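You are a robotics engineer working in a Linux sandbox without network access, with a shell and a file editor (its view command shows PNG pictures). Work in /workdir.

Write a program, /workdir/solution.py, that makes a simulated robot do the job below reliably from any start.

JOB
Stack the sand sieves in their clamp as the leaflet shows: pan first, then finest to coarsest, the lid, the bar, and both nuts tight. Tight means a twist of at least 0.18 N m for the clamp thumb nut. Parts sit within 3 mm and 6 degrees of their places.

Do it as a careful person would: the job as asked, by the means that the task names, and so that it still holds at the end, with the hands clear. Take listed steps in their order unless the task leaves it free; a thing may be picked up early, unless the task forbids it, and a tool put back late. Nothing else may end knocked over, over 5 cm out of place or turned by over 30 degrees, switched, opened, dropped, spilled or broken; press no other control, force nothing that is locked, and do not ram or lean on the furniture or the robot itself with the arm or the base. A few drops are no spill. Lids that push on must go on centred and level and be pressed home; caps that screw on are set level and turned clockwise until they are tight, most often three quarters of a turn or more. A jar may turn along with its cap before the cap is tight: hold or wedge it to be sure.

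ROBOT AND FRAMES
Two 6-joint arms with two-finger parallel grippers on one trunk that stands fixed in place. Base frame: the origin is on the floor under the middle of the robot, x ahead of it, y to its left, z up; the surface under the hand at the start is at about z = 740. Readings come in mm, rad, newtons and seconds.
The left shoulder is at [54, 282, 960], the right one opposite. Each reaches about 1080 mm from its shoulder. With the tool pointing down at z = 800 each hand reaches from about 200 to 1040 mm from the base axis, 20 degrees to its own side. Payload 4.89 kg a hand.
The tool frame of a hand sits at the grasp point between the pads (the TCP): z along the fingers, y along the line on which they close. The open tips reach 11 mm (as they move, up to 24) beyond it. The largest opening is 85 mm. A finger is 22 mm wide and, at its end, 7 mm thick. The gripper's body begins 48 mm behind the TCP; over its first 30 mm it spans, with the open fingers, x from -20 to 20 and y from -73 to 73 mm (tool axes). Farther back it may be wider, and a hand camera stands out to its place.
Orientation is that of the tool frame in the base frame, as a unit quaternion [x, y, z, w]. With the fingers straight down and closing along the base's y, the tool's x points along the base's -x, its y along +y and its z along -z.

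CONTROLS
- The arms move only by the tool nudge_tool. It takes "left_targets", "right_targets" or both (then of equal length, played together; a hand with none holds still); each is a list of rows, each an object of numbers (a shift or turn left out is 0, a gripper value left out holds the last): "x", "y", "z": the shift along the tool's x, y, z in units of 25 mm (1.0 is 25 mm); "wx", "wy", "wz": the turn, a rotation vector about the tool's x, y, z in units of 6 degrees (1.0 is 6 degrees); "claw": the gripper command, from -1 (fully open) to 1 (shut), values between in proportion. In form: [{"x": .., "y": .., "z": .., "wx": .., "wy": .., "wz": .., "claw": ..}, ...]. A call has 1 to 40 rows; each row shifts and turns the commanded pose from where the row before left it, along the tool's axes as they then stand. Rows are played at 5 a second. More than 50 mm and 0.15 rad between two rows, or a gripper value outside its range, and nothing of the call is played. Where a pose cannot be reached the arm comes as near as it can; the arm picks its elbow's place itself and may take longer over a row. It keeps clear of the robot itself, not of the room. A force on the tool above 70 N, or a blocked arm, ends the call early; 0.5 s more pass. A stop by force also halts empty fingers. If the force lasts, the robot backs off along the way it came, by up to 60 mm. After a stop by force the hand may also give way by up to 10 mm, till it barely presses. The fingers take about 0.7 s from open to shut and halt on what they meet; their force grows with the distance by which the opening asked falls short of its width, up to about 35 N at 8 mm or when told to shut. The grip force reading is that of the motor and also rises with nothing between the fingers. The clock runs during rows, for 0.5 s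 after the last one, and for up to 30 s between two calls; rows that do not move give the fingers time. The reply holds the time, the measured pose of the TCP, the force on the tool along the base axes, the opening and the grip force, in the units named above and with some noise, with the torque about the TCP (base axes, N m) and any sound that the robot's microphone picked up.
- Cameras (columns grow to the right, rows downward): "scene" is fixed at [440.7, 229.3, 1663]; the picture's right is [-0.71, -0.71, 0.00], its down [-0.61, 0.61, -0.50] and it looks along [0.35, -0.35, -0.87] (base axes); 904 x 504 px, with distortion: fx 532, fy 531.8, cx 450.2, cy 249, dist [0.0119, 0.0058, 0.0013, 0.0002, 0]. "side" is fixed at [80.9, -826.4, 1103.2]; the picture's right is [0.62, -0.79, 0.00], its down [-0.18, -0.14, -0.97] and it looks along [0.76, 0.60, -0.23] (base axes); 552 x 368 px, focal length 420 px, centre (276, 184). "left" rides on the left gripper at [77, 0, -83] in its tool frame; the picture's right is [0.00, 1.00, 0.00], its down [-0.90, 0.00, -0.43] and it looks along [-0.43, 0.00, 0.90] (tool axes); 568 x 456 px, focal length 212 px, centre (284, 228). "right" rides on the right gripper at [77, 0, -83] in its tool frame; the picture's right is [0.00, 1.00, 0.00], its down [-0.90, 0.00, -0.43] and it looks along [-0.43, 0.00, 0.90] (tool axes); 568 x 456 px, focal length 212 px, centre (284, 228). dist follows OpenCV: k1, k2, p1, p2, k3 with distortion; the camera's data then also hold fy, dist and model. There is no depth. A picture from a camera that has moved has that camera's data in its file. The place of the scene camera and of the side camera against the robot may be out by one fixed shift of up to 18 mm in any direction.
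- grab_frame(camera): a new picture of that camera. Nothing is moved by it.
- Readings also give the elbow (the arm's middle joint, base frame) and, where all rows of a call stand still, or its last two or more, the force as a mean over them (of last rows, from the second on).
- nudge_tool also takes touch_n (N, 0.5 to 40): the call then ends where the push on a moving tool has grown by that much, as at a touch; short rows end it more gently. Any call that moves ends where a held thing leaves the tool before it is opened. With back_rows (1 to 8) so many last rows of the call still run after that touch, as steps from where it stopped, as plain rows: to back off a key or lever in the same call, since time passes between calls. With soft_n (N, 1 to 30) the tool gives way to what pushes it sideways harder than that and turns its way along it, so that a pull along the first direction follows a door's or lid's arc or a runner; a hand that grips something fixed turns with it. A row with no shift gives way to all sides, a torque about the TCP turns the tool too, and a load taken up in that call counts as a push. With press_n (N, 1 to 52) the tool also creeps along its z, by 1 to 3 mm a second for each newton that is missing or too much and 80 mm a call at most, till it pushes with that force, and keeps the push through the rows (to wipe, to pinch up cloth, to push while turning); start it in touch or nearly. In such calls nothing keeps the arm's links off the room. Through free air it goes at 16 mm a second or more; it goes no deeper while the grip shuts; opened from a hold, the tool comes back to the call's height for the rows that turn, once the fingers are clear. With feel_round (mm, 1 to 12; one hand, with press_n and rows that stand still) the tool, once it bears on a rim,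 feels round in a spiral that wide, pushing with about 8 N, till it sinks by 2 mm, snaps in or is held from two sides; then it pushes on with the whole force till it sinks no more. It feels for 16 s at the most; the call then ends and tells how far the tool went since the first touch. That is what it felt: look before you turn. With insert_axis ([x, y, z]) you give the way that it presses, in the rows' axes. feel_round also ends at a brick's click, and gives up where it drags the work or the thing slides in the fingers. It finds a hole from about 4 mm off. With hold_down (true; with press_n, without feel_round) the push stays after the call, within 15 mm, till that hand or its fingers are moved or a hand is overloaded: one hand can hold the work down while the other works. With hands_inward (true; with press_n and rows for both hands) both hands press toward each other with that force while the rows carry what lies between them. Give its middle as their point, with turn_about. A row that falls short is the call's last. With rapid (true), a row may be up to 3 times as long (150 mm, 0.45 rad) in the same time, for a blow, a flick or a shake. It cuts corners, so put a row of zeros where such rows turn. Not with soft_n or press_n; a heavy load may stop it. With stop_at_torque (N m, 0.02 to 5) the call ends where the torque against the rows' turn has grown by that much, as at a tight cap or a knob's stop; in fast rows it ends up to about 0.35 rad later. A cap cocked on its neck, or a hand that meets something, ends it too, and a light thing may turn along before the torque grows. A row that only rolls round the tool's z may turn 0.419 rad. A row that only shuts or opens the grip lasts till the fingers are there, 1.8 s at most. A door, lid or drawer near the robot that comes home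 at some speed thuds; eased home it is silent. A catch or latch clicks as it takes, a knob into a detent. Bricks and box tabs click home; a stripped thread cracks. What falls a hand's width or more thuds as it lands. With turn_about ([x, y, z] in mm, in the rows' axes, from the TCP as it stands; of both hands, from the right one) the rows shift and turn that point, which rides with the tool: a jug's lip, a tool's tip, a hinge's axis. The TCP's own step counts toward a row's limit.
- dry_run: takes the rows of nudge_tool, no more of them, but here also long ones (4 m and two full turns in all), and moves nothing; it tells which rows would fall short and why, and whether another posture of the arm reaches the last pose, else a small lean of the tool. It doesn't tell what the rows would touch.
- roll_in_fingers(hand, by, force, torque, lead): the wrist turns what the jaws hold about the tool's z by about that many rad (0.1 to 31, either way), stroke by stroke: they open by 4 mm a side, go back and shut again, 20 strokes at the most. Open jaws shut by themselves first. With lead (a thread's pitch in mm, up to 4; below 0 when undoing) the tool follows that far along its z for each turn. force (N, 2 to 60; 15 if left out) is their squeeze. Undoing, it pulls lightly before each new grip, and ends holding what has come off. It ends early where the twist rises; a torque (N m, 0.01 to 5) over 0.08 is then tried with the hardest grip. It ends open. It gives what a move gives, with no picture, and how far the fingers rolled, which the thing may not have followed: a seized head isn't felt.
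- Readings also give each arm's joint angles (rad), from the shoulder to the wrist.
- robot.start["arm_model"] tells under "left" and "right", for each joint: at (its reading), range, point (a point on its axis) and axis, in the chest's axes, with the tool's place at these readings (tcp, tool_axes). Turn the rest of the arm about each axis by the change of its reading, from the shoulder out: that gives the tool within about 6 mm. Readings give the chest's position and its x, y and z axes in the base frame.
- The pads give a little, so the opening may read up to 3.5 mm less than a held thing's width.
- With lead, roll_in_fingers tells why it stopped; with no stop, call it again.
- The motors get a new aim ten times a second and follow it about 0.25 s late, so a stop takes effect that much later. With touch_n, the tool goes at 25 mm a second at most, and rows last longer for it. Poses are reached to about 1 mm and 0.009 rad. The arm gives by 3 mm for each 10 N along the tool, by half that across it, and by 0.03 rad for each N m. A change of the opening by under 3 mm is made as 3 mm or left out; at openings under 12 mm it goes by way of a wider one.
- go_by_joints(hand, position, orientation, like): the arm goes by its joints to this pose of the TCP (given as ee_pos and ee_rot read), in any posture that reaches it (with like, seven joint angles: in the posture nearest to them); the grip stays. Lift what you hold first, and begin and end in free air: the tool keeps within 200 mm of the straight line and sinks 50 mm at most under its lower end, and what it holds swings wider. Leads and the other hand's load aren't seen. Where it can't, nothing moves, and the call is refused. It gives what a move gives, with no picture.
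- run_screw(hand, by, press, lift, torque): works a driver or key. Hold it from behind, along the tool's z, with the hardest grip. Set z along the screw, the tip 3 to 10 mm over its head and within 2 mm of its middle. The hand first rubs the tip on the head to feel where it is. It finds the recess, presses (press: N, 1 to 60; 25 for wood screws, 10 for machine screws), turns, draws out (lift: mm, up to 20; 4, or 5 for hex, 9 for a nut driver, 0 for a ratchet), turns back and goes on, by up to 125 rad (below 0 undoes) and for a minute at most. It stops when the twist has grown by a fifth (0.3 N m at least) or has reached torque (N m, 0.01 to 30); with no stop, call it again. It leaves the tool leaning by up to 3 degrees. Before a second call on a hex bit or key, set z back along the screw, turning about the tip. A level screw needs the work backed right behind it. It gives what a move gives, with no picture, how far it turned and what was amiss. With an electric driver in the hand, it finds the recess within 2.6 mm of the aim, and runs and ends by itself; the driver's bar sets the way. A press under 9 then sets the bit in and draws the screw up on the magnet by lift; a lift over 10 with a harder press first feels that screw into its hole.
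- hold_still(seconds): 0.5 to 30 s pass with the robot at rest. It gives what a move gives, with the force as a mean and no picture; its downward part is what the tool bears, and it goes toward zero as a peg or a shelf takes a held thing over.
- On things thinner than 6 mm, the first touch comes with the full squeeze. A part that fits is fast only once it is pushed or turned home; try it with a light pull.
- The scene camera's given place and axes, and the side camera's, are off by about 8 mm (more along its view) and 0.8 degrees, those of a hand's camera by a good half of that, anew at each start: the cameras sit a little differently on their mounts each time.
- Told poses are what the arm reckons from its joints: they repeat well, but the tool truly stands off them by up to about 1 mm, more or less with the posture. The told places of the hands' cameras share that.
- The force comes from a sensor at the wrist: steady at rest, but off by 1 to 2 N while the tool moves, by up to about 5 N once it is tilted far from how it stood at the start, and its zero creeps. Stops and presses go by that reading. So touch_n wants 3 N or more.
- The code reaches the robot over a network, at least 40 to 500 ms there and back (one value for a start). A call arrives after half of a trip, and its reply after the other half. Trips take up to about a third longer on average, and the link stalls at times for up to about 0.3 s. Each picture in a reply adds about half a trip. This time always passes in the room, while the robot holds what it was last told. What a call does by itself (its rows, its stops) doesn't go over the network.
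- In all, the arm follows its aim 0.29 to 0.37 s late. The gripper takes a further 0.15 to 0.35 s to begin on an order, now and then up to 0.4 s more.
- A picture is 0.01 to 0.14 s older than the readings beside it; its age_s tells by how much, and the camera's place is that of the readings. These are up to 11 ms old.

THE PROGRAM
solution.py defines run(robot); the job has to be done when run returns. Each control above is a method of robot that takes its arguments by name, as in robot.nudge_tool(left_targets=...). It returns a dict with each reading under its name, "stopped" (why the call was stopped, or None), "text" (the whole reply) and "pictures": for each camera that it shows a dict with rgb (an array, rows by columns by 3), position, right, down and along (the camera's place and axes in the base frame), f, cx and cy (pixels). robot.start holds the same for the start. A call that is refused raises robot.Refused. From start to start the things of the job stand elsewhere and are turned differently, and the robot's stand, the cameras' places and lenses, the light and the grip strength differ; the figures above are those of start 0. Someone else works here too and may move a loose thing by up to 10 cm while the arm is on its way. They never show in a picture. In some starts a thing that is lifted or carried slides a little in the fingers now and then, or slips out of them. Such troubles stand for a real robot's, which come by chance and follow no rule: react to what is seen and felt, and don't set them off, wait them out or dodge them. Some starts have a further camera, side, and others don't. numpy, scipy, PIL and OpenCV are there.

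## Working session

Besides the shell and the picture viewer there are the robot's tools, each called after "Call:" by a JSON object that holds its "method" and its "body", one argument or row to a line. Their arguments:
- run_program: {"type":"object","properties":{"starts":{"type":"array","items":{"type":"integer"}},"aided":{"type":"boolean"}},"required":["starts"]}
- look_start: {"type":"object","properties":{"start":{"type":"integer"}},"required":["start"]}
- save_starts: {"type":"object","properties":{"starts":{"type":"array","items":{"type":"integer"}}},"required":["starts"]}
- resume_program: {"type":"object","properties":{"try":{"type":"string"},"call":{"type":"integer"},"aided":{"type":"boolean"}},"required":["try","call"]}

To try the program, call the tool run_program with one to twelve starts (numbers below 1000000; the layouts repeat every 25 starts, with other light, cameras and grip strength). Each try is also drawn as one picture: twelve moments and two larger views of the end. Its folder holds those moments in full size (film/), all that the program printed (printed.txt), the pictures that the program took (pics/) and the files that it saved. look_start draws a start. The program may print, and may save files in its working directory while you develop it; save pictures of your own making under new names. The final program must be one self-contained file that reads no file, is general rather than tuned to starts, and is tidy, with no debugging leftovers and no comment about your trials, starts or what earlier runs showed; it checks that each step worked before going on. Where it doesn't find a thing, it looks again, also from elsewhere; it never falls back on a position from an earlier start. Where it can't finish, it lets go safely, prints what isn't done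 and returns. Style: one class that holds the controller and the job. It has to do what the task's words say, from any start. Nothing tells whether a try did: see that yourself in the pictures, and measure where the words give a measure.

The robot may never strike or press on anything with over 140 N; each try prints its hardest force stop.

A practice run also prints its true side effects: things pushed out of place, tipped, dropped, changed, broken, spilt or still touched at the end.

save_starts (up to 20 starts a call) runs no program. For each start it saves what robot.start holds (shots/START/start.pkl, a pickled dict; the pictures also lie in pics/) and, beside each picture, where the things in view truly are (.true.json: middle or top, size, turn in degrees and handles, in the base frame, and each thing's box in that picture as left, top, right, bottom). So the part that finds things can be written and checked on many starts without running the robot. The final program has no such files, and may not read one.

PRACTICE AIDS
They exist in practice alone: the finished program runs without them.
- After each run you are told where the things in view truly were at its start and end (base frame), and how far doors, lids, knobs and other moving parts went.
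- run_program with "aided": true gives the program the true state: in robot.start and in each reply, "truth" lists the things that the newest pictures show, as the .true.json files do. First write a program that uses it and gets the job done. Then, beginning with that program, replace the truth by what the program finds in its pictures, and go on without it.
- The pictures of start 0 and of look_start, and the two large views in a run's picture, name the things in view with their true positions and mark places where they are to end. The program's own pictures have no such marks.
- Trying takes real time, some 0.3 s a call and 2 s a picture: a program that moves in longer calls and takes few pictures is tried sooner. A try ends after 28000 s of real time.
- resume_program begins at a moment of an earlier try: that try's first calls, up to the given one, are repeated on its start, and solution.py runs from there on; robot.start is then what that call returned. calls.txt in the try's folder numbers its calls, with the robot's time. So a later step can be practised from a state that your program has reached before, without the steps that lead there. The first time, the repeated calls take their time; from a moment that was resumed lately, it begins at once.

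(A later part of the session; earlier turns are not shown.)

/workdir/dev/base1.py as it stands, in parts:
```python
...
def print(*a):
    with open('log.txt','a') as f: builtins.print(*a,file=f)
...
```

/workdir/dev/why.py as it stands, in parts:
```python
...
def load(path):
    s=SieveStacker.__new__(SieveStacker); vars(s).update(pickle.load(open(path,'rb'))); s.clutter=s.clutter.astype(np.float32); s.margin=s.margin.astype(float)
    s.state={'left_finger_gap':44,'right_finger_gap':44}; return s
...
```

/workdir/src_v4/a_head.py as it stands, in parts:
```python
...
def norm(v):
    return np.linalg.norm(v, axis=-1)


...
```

```bash
cd /workdir && cat src/e_nuts.py; cat mk.sh; ls dev
```

```text
    # ------------------------------------------------------------------ the nuts

    def share_rods(self):
        """Give each nut the rod that is the easier to bring it to."""
        def cost(name, side):
            transfer = self.plan(name, self.rod(side) + self.stack_height() * UP)
            return transfer.cost if transfer else 1e3

        side = min((1, -1), key=lambda s: cost(NUTS[0], s) + cost(NUTS[1], -s))
        self.nuts = {name: Record(name=name, side=s, turned=0.0) for name, s in zip(NUTS, (side, -side))}

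    def plan_strokes(self, nut):
        """Choose the hand, its lean and the range of yaws with which a nut on its rod is turned."""
        nut.origin = self.place_of(nut.name)
        yaws, choices = np.arange(-170.0, 171, 10), []
        for hand in HANDS:
            costs = self.site_costs(hand, nut.name, nut.origin, yaws, (0, 40), ("table", "plate", "stack", "rod"))
            for grasp, row in zip(self.grasps(nut.name), costs):
                choices += [(grasp.cost + row[i:i + n + 1].mean() + 30 / n, hand, grasp.pose, yaws[i + n], 10.0 * n)
                            for n in range(4, 19) for i in range(len(yaws) - n)]
        cost, nut.hand, nut.grasp, nut.first_yaw, nut.span = min(choices, key=lambda choice: choice[0])
        if not np.isfinite(cost):
            raise RuntimeError(f"no hand can turn the {nut.name}")

    @staticmethod
    def nut_pose(nut, yaw=0.0):
        """Where a nut should be after the turns that it has had."""
        return nut.origin + max(0.0, FREE_TURNS - nut.turned / 360) * THREAD_PITCH * UP, spin(yaw)

    def nut_tool(self, nut, yaw):
        return compose(self.nut_pose(nut, yaw), nut.grasp)

    def reach_nut(self, nut):
        """Look where a nut is on its rod, and bring the open fingers down round it."""
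        hand = nut.hand
        for _ in range(5):
            self.make_way_for(hand)
            self.travel(hand, raised(self.nut_tool(nut, nut.first_yaw), 35), HOLDS["nut"].opening)
            pose = self.sight(self.snap(hand), nut.name, self.nut_pose(nut), ON_ROD)
            if pose is None:
                self.search("clamp", hand)
                self.plan_strokes(nut)
                hand = nut.hand
                continue
            nut.origin[:2], nut.gap = pose[0][:2], pose[0][2] - nut.origin[2]
            goal = self.nut_tool(nut, nut.first_yaw)
            self.move(hand, goal, 5, touch_n=8)
            if norm(self.pose(hand)[0] - goal[0]) < 4:
                return
            self.rise(hand, 30)
        raise RuntimeError(f"can't get at the {nut.name}")

    def stroke(self, nut, angle, step=8.0, **options):
        """Swing back with open fingers, grip the nut and turn it clockwise. Tells whether the fingers kept it."""
        hand = nut.hand
        yaw = yaw_of(self.aim[hand][1] @ nut.grasp[1].T)
        if self.gap(hand) < HOLDS["nut"].release:
            yaws = np.linspace(yaw, nut.first_yaw, int(abs(nut.first_yaw - yaw) / 8) + 2)
            arc = [self.nut_tool(nut, y) for y in yaws]
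            self.play(hand, [self.aim[hand]] + self.line(self.aim[hand], arc[0]) + arc[1:], HOLDS["nut"].opening)
        self.settle(hand, self.nut_tool(nut, nut.first_yaw))
        pivot, axes = inverse(nut.grasp)
        count = int(angle / step) + 1
        row = dict(zip(("wx", "wy", "wz"), (-axes[:, 2] * angle / count / 6).tolist()))
        self.state = self.robot.nudge_tool(**{hand + "_targets": [{"claw": 1}] + [row] * count},
                                           turn_about=pivot.tolist(), **options)
        self.aim[hand] = self.pose(hand)
        if not HOLDS["nut"].gap[0] < self.gap(hand) < HOLDS["nut"].gap[1]:
            return False
        nut.turned += nut.first_yaw - yaw_of(self.pose(hand)[1] @ axes)
        return True

    def quit_nut(self, nut):
        pose = self.aim[nut.hand]
        self.play(nut.hand, [pose] * 2 + self.line(pose, raised(pose, 35), 20), HOLDS["nut"].opening)

    def run_down(self, nut):
        """Run a nut from the tip of its rod down to just over the bar."""
        self.plan_strokes(nut)
        for _ in range(25):
            left = 360 * (FREE_TURNS - 0.4) - nut.turned
            if left < 60:
                return
            self.reach_nut(nut)
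            strokes = int(np.ceil(left / nut.span))
            for _ in range(strokes):
                if not self.stroke(nut, left / strokes, soft_n=2) or norm(self.force(nut.hand)) > 10:
                    break
            self.quit_nut(nut)
        raise RuntimeError(f"the {nut.name} doesn't run down its rod")

    def tighten(self):
        """Turn the nuts in turn, a third of a turn at a time so that the bar stays level, till both hold twice running.

        The pads slide on a nut that is tight, so it can't be overdone. A short slow stroke then tries its twist.
        """
        held = 0
        for visit in range(24):
            nut = self.nuts[NUTS[1 - visit % 2]]
            self.reach_nut(nut)
            strokes = int(np.ceil(110 / nut.span))
            gripped = all(self.stroke(nut, 110 / strokes, soft_n=2) for _ in range(strokes))
            gripped = gripped and self.stroke(nut, 30, 2.0, stop_at_torque=TIGHT_TWIST)
            held = held + 1 if gripped and "torque" in str(self.state["stopped"]) and nut.gap < 3 else 0
            self.quit_nut(nut)
            if held >= (4 if visit < 12 else 2):
                return
        raise RuntimeError("the nuts didn't come tight")

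    # ------------------------------------------------------------------ the job

    def assemble(self):
        for name in PARTS[len(self.stacked):]:
            for later in PARTS[len(self.stacked) + 1:]:
                self.fetch_early(later)
            if name == NUTS[0]:
                self.share_rods()
            self.install(name)
            if name in NUTS:
                self.run_down(self.nuts[name])
        self.tighten()

    def clear_away(self, hand):
        """Set down or let go of what the hand still holds, and take it out of the way."""
        try:
            if self.load[hand]:
                self.put_aside(hand)
            elif HOLDS["nut"].gap[0] < self.gap(hand) < HOLDS["nut"].gap[1]:
                self.grip(hand, HOLDS["nut"].opening)
            self.park(hand)
        except (RuntimeError, self.robot.Refused) as trouble:
            print(f"The {hand} hand isn't clear: {trouble}.")

    def work(self):
        try:
            self.take_stock()
            self.fetch_clamp()
            self.assemble()
            print(f"The sieves are stacked, and both nuts held against a twist of {TIGHT_TWIST} N m.")
        except (RuntimeError, ValueError, self.robot.Refused) as trouble:
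            left = ", ".join(name for name in PARTS if name not in self.stacked) or "nothing"
            print(f"Not done: {trouble}. Not in place: {left}. The nuts are not known to be tight.")
        finally:
            for hand in HANDS:
                self.clear_away(hand)


def run(robot):
    SieveStacker(robot).work()
#!/bin/bash
cd /workdir
if [ "$1" = final ]; then cat src/*.py > solution.py; else cat src/*.py dev/trace.py "$@" > solution.py; fi
python3 -c "compile(open('solution.py').read(),'s','exec')"
base0.py
base1.py
collect.py
common.py
cons.py
crop.py
data.py
det.py
det2.py
det3.py
ed.py
fall.py
geom.py
inh.py
inh2.py
inh3.py
inhand.py
lay.py
lidcal.py
maps.py
mc1.py
mc2.py
mc3.py
mont.py
offs.py
offs2.py
pk.py
pm.py
rig.py
summ.py
summ2.py
t.py
t1.py
t2.py
t3.py
t4.py
tplan.py
trace.py
turns.py
up.py
up2.py
why.py
why2.py
x1.py
x10.py
x11.py
x12.py
x2.py
x3.py
x4.py
x5.py
x6.py
x7.py
x8.py
x9.py
x_aided.py
x_res.py
```

```bash
cd /workdir && ls runs/050_start8024/pics | head -8; ls runs/050_start8024/pics | wc -l; f=$(ls runs/050_start8024/pics/*.json | sed -n 20p); echo $f; cat $f; cat runs/050_start8024/printed.txt
```

```text
000_left.json
000_left.png
000_right.json
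000_right.png
000_scene.json
000_scene.png
000_side.json
000_side.png
182
runs/050_start8024/pics/052_right.json
{"position": [656.4, -450.4, 876.5], "right": [0.2562, 0.9666, 0.0003], "down": [0.7838, -0.208, 0.5852], "along": [0.5657, -0.1496, -0.8109], "f": 212.2, "cx": 284.0, "cy": 228.0, "age_s": 0.019}The sieves are stacked, and both nuts held against a twist of 0.22 N m.
```

```bash
cd /workdir && cat src/c_vision.py
```

```text
    # ------------------------------------------------------------------ seeing

    @staticmethod
    def told_pose(picture):
        axes = np.column_stack([picture[key] for key in ("right", "down", "along")])
        return vec(*picture["position"]), Rotation.from_matrix(axes).as_matrix()

    def snap(self, hand):
        """A picture from a hand's camera, with its tints and with masks of what the hand and its load leave clear."""
        picture = self.robot.grab_frame(camera=hand)["pictures"][hand]
        image = cv2.GaussianBlur(picture["rgb"].astype(np.float32), (0, 0), 0.6)
        logs, told = np.log(image + 6), self.told_pose(picture)
        view = Record(hand=hand, told=told, tool=compose(told, inverse(self.eye[hand])), focal=picture["f"],
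                      centre=vec(picture["cx"], picture["cy"]), image=image, tint=logs[..., ::2] - logs[..., 1:2])
        view.clear = np.zeros(image.shape[:2], np.float32)
        view.clear[3:-3, 3:-3] = 1
        for corners in self.hand_hulls(self.gap(hand)):
            self.blot(view.clear, view, placed(view.tool, corners))
        view.beyond, load = view.clear.copy(), self.load[hand]
        if load:
            top = self.outline(self.shape[load.name])[:, :3] * (1.06, 1.06, 1)
            self.blot(view.beyond, view, placed(compose(view.tool, load.seat), np.vstack([top, top * (1, 1, 0)])))
        return view

    @staticmethod
    def hand_hulls(opening):
        """Corner points, in the tool frame, of convex pieces that cover the gripper as its camera sees it."""
        half, tip = opening / 2, tip_reach(opening)
        pieces = [[(12, half - 1, tip + 1), (12, half + 8, tip + 1), (12, half + 15, tip - 10),
                   (12, half + 17, tip - 45), (12, half - 1, tip - 45)],
                  [(20, half + 2, tip - 38), (20, half + 20, tip - 38), (20, 26, -90), (20, 2, -90)],
                  [(14, half + 18, tip - 40), (14, half + 32, tip - 42), (14, 62 + 0.3 * half, -78), (14, 20, -95)],
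                  [(22, 0, -50), (22, 36, -50), (38, 42, -80), (38, 0, -80)]]
        return [np.vstack([vec(*piece) * (sx, sy, 1) for sx in (-1, 1)]) for piece in pieces for sy in (-1, 1)]

    def camera(self, view):
        return shifted(view.told, self.mount[view.hand])

    def project(self, view, points):
        position, axes = self.camera(view)
        local = (points - position) @ axes
        return (view.centre + view.focal * local[..., :2] / local[..., 2:].clip(5)).clip(-9999, 9999)

    def blot(self, mask, view, corners):
        cv2.fillConvexPoly(mask, cv2.convexHull(self.project(view, corners).round().astype(np.int32)), 0)

    @staticmethod
    @cache
    def outline(name):
        """A thing's edges, as rows of a point, the way the edge runs there, and its sort."""
        def arc(radius, z, count, x=0.0, sort=STEP):
            tangents = np.cross(UP, circle(1, 0, count))
            return np.column_stack([circle(radius, z, count, x), tangents, np.full(count, sort)])

        def frame(half, z, corner, spacing, sort=STEP, x=0.0, y=0.0):
            return np.array([[*spin(90.0 * quarter) @ (out, s, z) + (x, y, 0), *spin(90.0 * quarter)[:, 1], sort]
                             for quarter, (out, along) in enumerate((half, half[::-1]) * 2)
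                             for s in np.linspace(corner - along, along - corner, int(2 * along / spacing) + 2)])

        ends, feet = (-ROD_OFFSET, ROD_OFFSET), (-FOOT_OFFSET, FOOT_OFFSET)
        if name in RINGS:
            walls = [(50.0, 7.3)] + [(49.9, 12.8)] * (name != "pan")
            edges = [arc(49.0, RING_HEIGHT, 72, sort=GLINT)] + [arc(*wall, 48, sort=WALL) for wall in walls]
        elif name == "lid":
            edges = [arc(LID_RADIUS - 0.4, LID_TOP, 72)]
        elif name == "bar":
            edges = [frame(BAR_HALF, BAR_TOP, 3, 5), frame(BAR_HALF, BAR_UNDERSIDE, 3, 8, WALL)]
            edges += [arc(3.7, BAR_TOP, 8, x) for x in ends]
        elif name == BAR_ON_SIDE:
            edges = [frame((BAR_HALF[0], (BAR_TOP - BAR_UNDERSIDE) / 2), 2 * BAR_HALF[1], 3, 5)]
            edges += [frame((FOOT_HALF, BAR_UNDERSIDE / 2), 2 * BAR_HALF[1], 2, 3, x=x, y=-BAR_TOP / 2) for x in feet]
        elif name == BAR_ON_BACK:
            edges = [frame(BAR_HALF, BAR_TOP - BAR_UNDERSIDE, 3, 5)]
            edges += [arc(3.7, BAR_TOP - BAR_UNDERSIDE, 8, x) for x in ends]
            edges += [frame((FOOT_HALF, BAR_HALF[1]), BAR_TOP, 2, 3, x=x) for x in feet]
        elif name in NUTS:
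            edges = [arc(NUT_RADIUS - 0.6, NUT_HEIGHT, 24), arc(ROD_RADIUS, NUT_HEIGHT, 8)]
        elif name == NUT_UPTURNED:
            head = NUT_HEIGHT - COLLAR_HEIGHT
            edges = [arc(NUT_RADIUS - 0.6, head, 24), arc(ROD_RADIUS, NUT_HEIGHT, 8),
                     arc(COLLAR_RADIUS, head, 16, sort=WALL)]
        else:
            edges = [frame(PLATE_HALF, PLATE_TOP, 14, 6), arc(RECESS_RADIUS, PLATE_TOP, 36)]
            edges += [arc(7.0, PLATE_TOP + 2.5, 8, x) for x in ends]
        return np.vstack(edges)

    def in_sight(self, view, thing):
        """Those of a thing's edge points that the picture shows."""
        model = self.outline(thing.shape)
        points, load = placed(thing.pose, model[:, :3]), self.load[view.hand]
        back = unit(self.camera(view)[0] - points)
        facing = (back * (np.cross(model[:, 3:6], UP) @ thing.pose[1].T)).sum(1)
        mask = view.clear if load and load.name == thing.name else view.beyond
        seen = sample(mask, self.project(view, points)) > 0.99
        seen &= (model[:, 6] != WALL) | (facing * view.focal / norm(self.camera(view)[0] - points) > 0.45)
        rays = points[:, None] + back[:, None] * np.arange(4.0, 200, 6)[:, None]
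        for block in self.obstacles(thing.name):
            if block[0] not in ("plate", "rod", *NUTS) and norm((block[1][0] - thing.pose[0])[:2]) < 250 and seen.any():
                seen[seen] = self.distance(rays[seen], block).min(1) > -1
        return model[seen]

    def match(self, view, thing, reach):
        """Find a thing's edges within reach (pixels) of where they should show.

        Gives how far off each is, how distinct it is, and how it moves with the camera's and the thing's pose.
        """
        model = self.in_sight(view, thing)
        if len(model) < 12:
            return None
        points = placed(thing.pose, model[:, :3])
        pixels = self.project(view, points)
        onward = self.project(view, placed(thing.pose, model[:, :3] + model[:, 3:6]))
        normals = unit(onward - pixels) @ [[0, 1], [-1, 0]]
        steps = np.arange(-reach - 4, reach + 4.1, 0.5)
        colour = sample(view.image, pixels[:, None] + steps[:, None] * normals[:, None])
        change = colour[:, 5:-3] - colour[:, 3:-5]
        edge = np.hypot(change.mean(-1), 3 * change.std(-1))
        gold = colour @ vec((0.5, 0.5, -0.4), (0.6, 0.6, -1.2)).T
        line = (gold[:, 4:-4] - np.maximum(gold[:, :-8], gold[:, 8:])).max(-1).clip(0)
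        strength = np.where(model[:, 6:] == GLINT, line, edge) / (colour.mean((1, 2))[:, None] + 30)
        steps, rows = steps[4:-4], np.arange(len(model))
        shifts = np.stack(np.meshgrid(*[np.arange(-reach, reach + 0.1, 0.5)] * 2), -1).reshape(-1, 2)
        shifts = shifts[norm(shifts) <= reach]
        across = shifts @ normals.T
        votes = np.tanh(strength / 0.15)[rows, np.round(2 * (across - steps[0])).astype(int)].mean(1)
        near = strength * np.exp(-0.5 * ((steps - across[np.argmax(votes)][:, None]) / min(2.0, 1 + reach / 4)) ** 2)
        k = np.argmax(near, 1).clip(2, len(steps) - 3)
        k += np.argmax([strength[rows, k + i] for i in (-1, 0, 1)], 0) - 1
        before, peak, after = (strength[rows, k + i] for i in (-1, 0, 1))
        offset = steps[k] + 0.25 * (after - before) / (2 * peak - before - after).clip(1e-6)
        weight = np.tanh(peak / 0.08) ** 2 * (peak >= np.maximum(before, after))
        position, axes = self.camera(view)
        local = (points - position) @ axes
        slope = np.column_stack([normals, -(normals * local[:, :2]).sum(1) / local[:, 2]]) * view.focal / local[:, 2:]
        own = slope @ axes.T @ thing.pose[1]
        return Record(offset=offset.clip(steps[0], steps[-1]), weight=weight,
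                      slopes=np.hstack([-slope, np.cross(slope, local), own, np.cross(model[:, :3], own)]))

    def fit(self, views, things, reaches, calibrate=False):
        """Move the things, and if asked the cameras on their mounts, till their edges lie on those in the pictures.

        Each thing has a name, a shape, a pose and how far each of its six freedoms may be off. It is
        given the number and the share of its edge points that were found.
        """
        spread = np.concatenate([2 * (ON_MOUNT if calibrate else (1e-6,) * 6)] + [t.spread for t in things])
        moved = np.zeros(len(spread))
        for reach in reaches:
            found = [(view, i, self.match(view, thing, reach)) for view in views for i, thing in enumerate(things)]
            found = [entry for entry in found if entry[2]]
            step = np.zeros(len(spread))
            for width in (reach, reach / 2, reach / 4, 0, 0, 0):
                normal, pull = np.diag(spread ** -2.0), -moved / spread ** 2
                for view, i, edges in found:
                    columns = np.r_[6 * HANDS.index(view.hand) + np.arange(6), 12 + 6 * i + np.arange(6)]
                    edges.miss = edges.offset - edges.slopes @ step[columns]
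                    weighted = edges.slopes.T * edges.weight / (1 + (edges.miss / max(width, 0.6)) ** 2) ** 2
                    normal[np.ix_(columns, columns)] += weighted @ edges.slopes
                    pull[columns] += weighted @ edges.offset
                step = np.linalg.solve(normal, pull)
            moved += step
            for i, hand in enumerate(HANDS):
                self.mount[hand] = self.mount[hand] + step[6 * i:6 * i + 6]
            for i, thing in enumerate(things):
                thing.pose = shifted(thing.pose, step[12 + 6 * i:18 + 6 * i])
                hits = np.concatenate([[0.0]] + [e.weight * (abs(e.miss) < 1.0) for _, j, e in found if j == i])
                thing.share, thing.hits = hits.mean(), hits.sum()

    # ------------------------------------------------------------------ finding things

    def tints(self, view, points):
        """The tints at these points against the table's own, and whether the points are near and in the clear."""
        pixels = self.project(view, points)
        seen = (sample(view.beyond, pixels) > 0.99) & (norm(points - view.told[0]) < 640)
        return sample(view.tint, pixels) - self.table_tint.get(view.hand, 0), seen

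    def overhead(self, views, height):
        """For each cell at a height over the table: how many views show it, as bare table, and as grey."""
        counts = np.zeros((3, *CELLS.shape[:2]), np.float32)
        for view in views:
            tint, seen = self.tints(view, CELLS + height * UP)
            counts += [seen, seen & (norm(tint) < 0.16), seen & (norm(tint - GREY) < 0.16)]
        return counts

    def likeness(self, views, kind):
        """How well a kind of thing fills its outline at each cell, with bare table round it; and its best yaw there."""
        half, radius, height, depth = SHAPES[kind]
        seen, bare, grey = self.overhead(views, height)
        size = int((np.hypot(*half) + radius + 18) / CELL)
        patch = np.stack(np.meshgrid(*[CELL * np.arange(-size, size + 1)] * 2, 0, indexing="ij"), -1)[:, :, 0]

        def share(counts, kernel):
            kernel = (kernel / kernel.sum()).astype(np.float32)
            hits, total = (cv2.filter2D(c, -1, kernel, borderType=cv2.BORDER_CONSTANT) for c in (counts, seen))
            return hits / np.maximum(total, 0.6)

        yaws, scores = np.arange(0.0, 180, 5 if half[0] else 180), []
        for yaw in yaws:
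            out = self.distance(patch, (kind, (np.zeros(3), spin(yaw)), half, radius, np.inf))
            inside = share(seen - bare if kind == "ring" else grey, (out > -depth) & (out < -2))
            scores.append(inside * share(bare, (out > 5) & (out < 16)))
        return np.max(scores, 0), yaws[np.argmax(scores, 0)]

    def identify(self, views, pose):
        """What a round thing may be: pan or lid if its floor is brass, else the sieve with a band of that colour."""
        wall, floor, band = [], [], circle(RING_RADIUS - 1, 21, 72)
        for view in views:
            eye = placed(inverse(pose), self.camera(view)[0])
            facing = (unit(eye - band) * circle(1, 0, 72)).sum(1) > 0.28
            for found, points, good in ((wall, band, facing), (floor, circle(24, 10, 24), unit(eye)[2] > 0.65)):
                tint, seen = self.tints(view, placed(pose, points))
                found += list(tint[seen & good])
        if len(floor) < 6:
            return []
        if np.median(floor, 0)[1] < BRASS:
            return ["pan", "lid"]
        votes = sorted((sum(norm(tint - colour) < 0.38 for tint in wall), name) for name, colour in BANDS.items())
        return [votes[-1][1]] if votes[-1][0] > 4 + 3 * votes[-2][0] else []

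    def detect(self, views, calibrate=False):
        """Find the clamp and the parts that lie on the table, as far as the views show them; the surest first."""
        things, vacant = [], np.ones(CELLS.shape[:2], bool)
        maps = {kind: self.likeness(views, kind) for kind in SHAPES}
        wanted = (("clamp", 1, 0.3), ("bar", 1, 0.55), ("ring", 7, 0.3), ("bar", 1, 0.3), ("nut", 4, 0.3))
        for kind, count, least in wanted:
            score, yaws = maps[kind]
            for _ in range(count):
                cell = np.unravel_index(np.argmax(score * vacant), score.shape)
                if score[cell] * vacant[cell] < least:
                    break
                pose = (CELLS[cell], spin(yaws[cell]))
                name = NUTS[0] if kind == "nut" else kind
                lies = [(name, 0)] + [(BAR_ON_BACK, 0), (BAR_ON_SIDE, 0), (BAR_ON_SIDE, 180)] * (kind == "bar")
                things += [Record(kind=kind, name=name, shape=shape, spread=ON_TABLE,
                                  pose=(pose[0], pose[1] @ spin(yaw))) for shape, yaw in lies]
                vacant &= self.distance(CELLS, (kind, pose, *SHAPES[kind][:2], np.inf)) > 12
                score *= norm(CELLS - pose[0]) > (80 if kind == "ring" else 25)
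        for reaches, in_doubt in (((9, 5, 2), [RINGS[1]]), ((4, 2, 2), [])):
            rings = [Record(**{**vars(thing), "name": name, "shape": name}) for thing in things if thing.kind == "ring"
                     for name in self.identify(views, thing.pose) or in_doubt]
            things = [thing for thing in things if thing.kind != "ring"] + rings
            self.fit(views, things, reaches, calibrate)
            # A pan passes for a lid too, but not the other way round.
            things.sort(key=lambda thing: -self.belief(thing) * (20 if thing.name == "pan" else 1))
            things = [thing for i, thing in enumerate(things)
                      if all(norm(thing.pose[0] - surer.pose[0]) > 25 for surer in things[:i])]
        return [thing for thing in things if self.belief(thing) > 0]

    @staticmethod
    def belief(thing, least=0.7):
        """Above zero if enough of a fitted thing's edges were found; those of a ring are the faintest."""
        return thing.share * (thing.hits > 10) - {"ring": 0.33, "nut": least - 0.12}.get(kind_of(thing.name), least)

    def fits(self, views, name, guesses, spread, reaches=(12, 4, 2), margin=0.05):
        """Fit a thing from each of these poses; gives the fits that the pictures bear out."""
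        things = [Record(name=name, shape=self.shape[name], pose=guess, spread=spread) for guess in guesses]
        for thing in things:
            self.fit(views, [thing], reaches)
        return [thing for thing in things if self.belief(thing, 0.5) > margin]

    def sight(self, view, name, pose, spread, reach=12):
        """The pose of a thing that should be at about this pose, or None if the picture doesn't show it there."""
        found = self.fits([view], name, [pose], spread, (reach, 4, 2))
        return found[0].pose if found else None

    def sight_part(self, view, name):
        """The pose of a loose part from close by. A lid must show its knob; a nut that isn't plain lies collar up."""
        spread = ON_STACK if tilt_of(self.parts[name][1]) > 0.2 else ON_TABLE
        if name in NUTS:
            self.shape[name] = name
        pose = self.sight(view, name, self.parts[name], spread)
        if pose and name == "lid":
            knob, _ = self.tints(view, placed(pose, circle(6, KNOB_TOP, 12)))
            return None if np.median(knob[:, 1]) < BRASS else pose
        if pose is None or name not in NUTS:
            return pose
        face = placed(pose, np.vstack([circle(radius, NUT_HEIGHT, 24) for radius in (6, 7.5, 9)]))
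        dark, middle = np.percentile(sample(view.image, self.project(view, face)).mean(-1), (3, 50))
        self.shape[name] = NUT_UPTURNED if dark < 0.73 * middle else name
        return self.sight(view, name, pose, spread)

    def sight_fallen(self, views, name, radius):
        """The pose of a part that may lie on or against other things, within a radius of where it is taken to be."""
        (origin, rotation), steps = self.parts[name], np.arange(-radius, radius + 1, 20.0)
        spots = origin + vec(*[(x, y, 0) for x in steps for y in steps if np.hypot(x, y) <= radius])
        tops = np.max([block[4] * (self.distance(spots, block) < 0) for block in self.obstacles(name)], 0)
        spots = np.vstack([spots + 8 * UP, (spots + np.outer(tops, UP))[tops > 12]])
        yaws = (-24, -12, 0, 12, 24) if name == "bar" else (0,)
        guesses = [(spot, rotation @ spin(yaw)) for spot in spots for yaw in yaws]

        def plausible(thing):
            names = self.identify(views, thing.pose) if name in (*RINGS, "lid") else []
            return self.has_room(thing) and name in (names or PARTS)

        found = self.fits(views, name, guesses, LEVEL if name in NUTS else ASKEW, (10, 6, 4, 2), -0.1)
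        best = max(filter(plausible, found), key=lambda thing: thing.hits, default=None)
        if best and name not in NUTS:
            top, tips = self.outline(name)[0, 2] * UP, turn(np.vstack([circle(0.2, 0, 8), circle(0.4, 0, 8)]))
            guesses = [compose(best.pose, (top - tip @ top, tip)) for tip in tips]
            best = max([best] + self.fits(views, name, guesses, ASKEW, (6, 4, 2, 2), 0), key=lambda thing: thing.hits)
        return best.pose if best and self.belief(best) > -0.07 and tilt_of(best.pose[1]) < 45 else None

    def has_room(self, thing):
        """Whether what looks like a part isn't just a piece of something else."""
        return all(self.distance(thing.pose[0] + NUT_HEIGHT * UP, block) > 3
                   for block in self.obstacles(thing.name) if block[0] not in NUTS)

    def register(self, things):
        """Take note of what was found on the table; gives the names."""
        taken = self.stacked + [load.name for load in self.load.values() if load]
        noted = []
        for thing in things:
            if thing.name == "clamp" and "clamp" not in noted:
                if self.clamp and self.clamp[1][:, 0] @ thing.pose[1][:, 0] < 0:
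                    thing.pose = (thing.pose[0], spin(180.0) @ thing.pose[1])
                self.clamp = thing.pose
            elif thing.name not in (*NUTS, *taken, *noted):
                self.parts[thing.name], self.shape[thing.name] = thing.pose, thing.shape
            else:
                continue
            noted.append(thing.name)
        nuts = [thing.pose for thing in things if thing.name in NUTS][:2]
        pairs = [(norm(self.parts[name][0] - pose[0]) if name in self.parts else 150.0, name, i)
                 for name in NUTS if name not in taken for i, pose in enumerate(nuts)]
        for _, name, i in sorted(pairs):
            if name not in noted and nuts[i]:
                self.parts[name], nuts[i] = nuts[i], None
                noted.append(name)
        return noted

    def map_table(self, views):
        """Note how far each cell is from the table's edge, and how far each spot over it is from other things on it."""
        seen, bare, _ = self.overhead(views, 0)
        known = np.min([self.distance(CELLS, block) for block in self.obstacles()], 0) < 30
        labels = ndimage.label(ndimage.binary_opening(bare > 0.25 * seen, iterations=2) | known)[0]
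        top = labels == 1 + np.argmax(np.bincount(labels.ravel())[1:])
        corners = cv2.convexHull(cv2.findNonZero(np.uint8(top & ~known)))
        hull = cv2.fillConvexPoly(np.zeros(top.shape, np.uint8), corners, 1)
        self.margin = CELL * ndimage.distance_transform_edt(np.pad(top & hull, 1))[1:-1, 1:-1]
        layers = [ndimage.binary_opening(ndimage.binary_erosion(hull, iterations=6) & ~top & (seen > 0), iterations=2)]
        for height in np.arange(1, 8) * LAYER:
            layers.append(layers[-1] & (self.overhead(views, height - LAYER / 2)[1] == 0))
        solid = np.stack(layers + [np.zeros_like(top)] * 5, -1)
        if solid.any():
            self.clutter = ndimage.distance_transform_edt(~solid, (CELL, CELL, LAYER)).astype(np.float32)

    @staticmethod
    def look_up(grid, points):
        index = np.round((points - CELLS[0, 0]) / (CELL, CELL, LAYER)).astype(int)
        return grid[tuple(index[..., i].clip(0, size - 1) for i, size in enumerate(grid.shape))]
```

```bash
cd /workdir && cat > dev/searches.py <<'EOF'
import sys, glob, json, numpy as np
R=np.array([[0,1,0],[-0.9,0,-0.43],[-0.43,0,0.9]]).T
R/=np.linalg.norm(R,axis=0)
def tcp(j):
    A=np.column_stack([j[k] for k in("right","down","along")]); T=A@R.T
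    return np.array(j["position"])-T@np.array([77,0,-83]),T
if __name__=="__main__":
  for d in sorted(glob.glob(f"runs/{sys.argv[1]}_*")):
    fs=[f for f in sorted(glob.glob(d+"/pics/*.json")) if "/000_" not in f and "true" not in f]
    P=[tcp(json.load(open(f)))[0] for f in fs]
    hi=[i for i,p in enumerate(P) if i>=12 and 1037<p[2]<1048]
    groups=[i for i in hi if i-1 not in hi and i+1 in hi]
    print(d,len(fs),[(fs[i].split('/')[-1][:-5],P[i-1].round().tolist()) for i in groups])
EOF
python dev/searches.py 050
```

```text
runs/050_start8024 87 []
runs/050_start8043 83 []
runs/050_start8050 87 []
runs/050_start8077 89 []
runs/050_start8103 89 []
runs/050_start8129 107 [('126_right', [769.0, -639.0, 808.0]), ('147_right', [686.0, -584.0, 847.0]), ('294_right', [694.0, -286.0, 815.0]), ('332_right', [700.0, -300.0, 814.0])]
runs/050_start8155 83 []
runs/050_start8181 95 [('505_right', [838.0, -108.0, 992.0]), ('530_right', [838.0, -107.0, 991.0]), ('538_right', [839.0, -107.0, 991.0])]
runs/050_start8208 88 [('279_right', [828.0, -344.0, 795.0])]
runs/050_start8234 83 []
runs/050_start8260 87 []
runs/050_start8286 83 []
```

```bash
cd /workdir && cat > dev/m2.py <<'EOF'
import sys,glob,cv2,numpy as np
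out=sys.argv[1]; ims=[]
for a in sys.argv[2:]:
    d,n,k=a.split(":"); fs=sorted(f for f in glob.glob(f"runs/{d}/pics/*.png"))
    i=[j for j,f in enumerate(fs) if f.split('/')[-1].startswith(n)][0]
    for j in range(i-int(k),i-int(k)+4):
        im=cv2.resize(cv2.imread(fs[j]),None,fx=.7,fy=.7,interpolation=cv2.INTER_AREA); cv2.putText(im,d[9:]+" "+fs[j].split('/')[-1],(4,14),0,.5,(0,255,255),1); ims.append(im)
cv2.imwrite(out,np.vstack([np.hstack(ims[i:i+4]) for i in range(0,len(ims),4)]))
EOF
python dev/m2.py /tmp/a.png 050_start8129:126:3 050_start8129:147:3 050_start8129:294:3 050_start8129:332:3; python dev/m2.py /tmp/b.png 050_start8181:505:2 050_start8181:530:2 050_start8181:538:1 050_start8208:279:3
```

```text
(no output)
```

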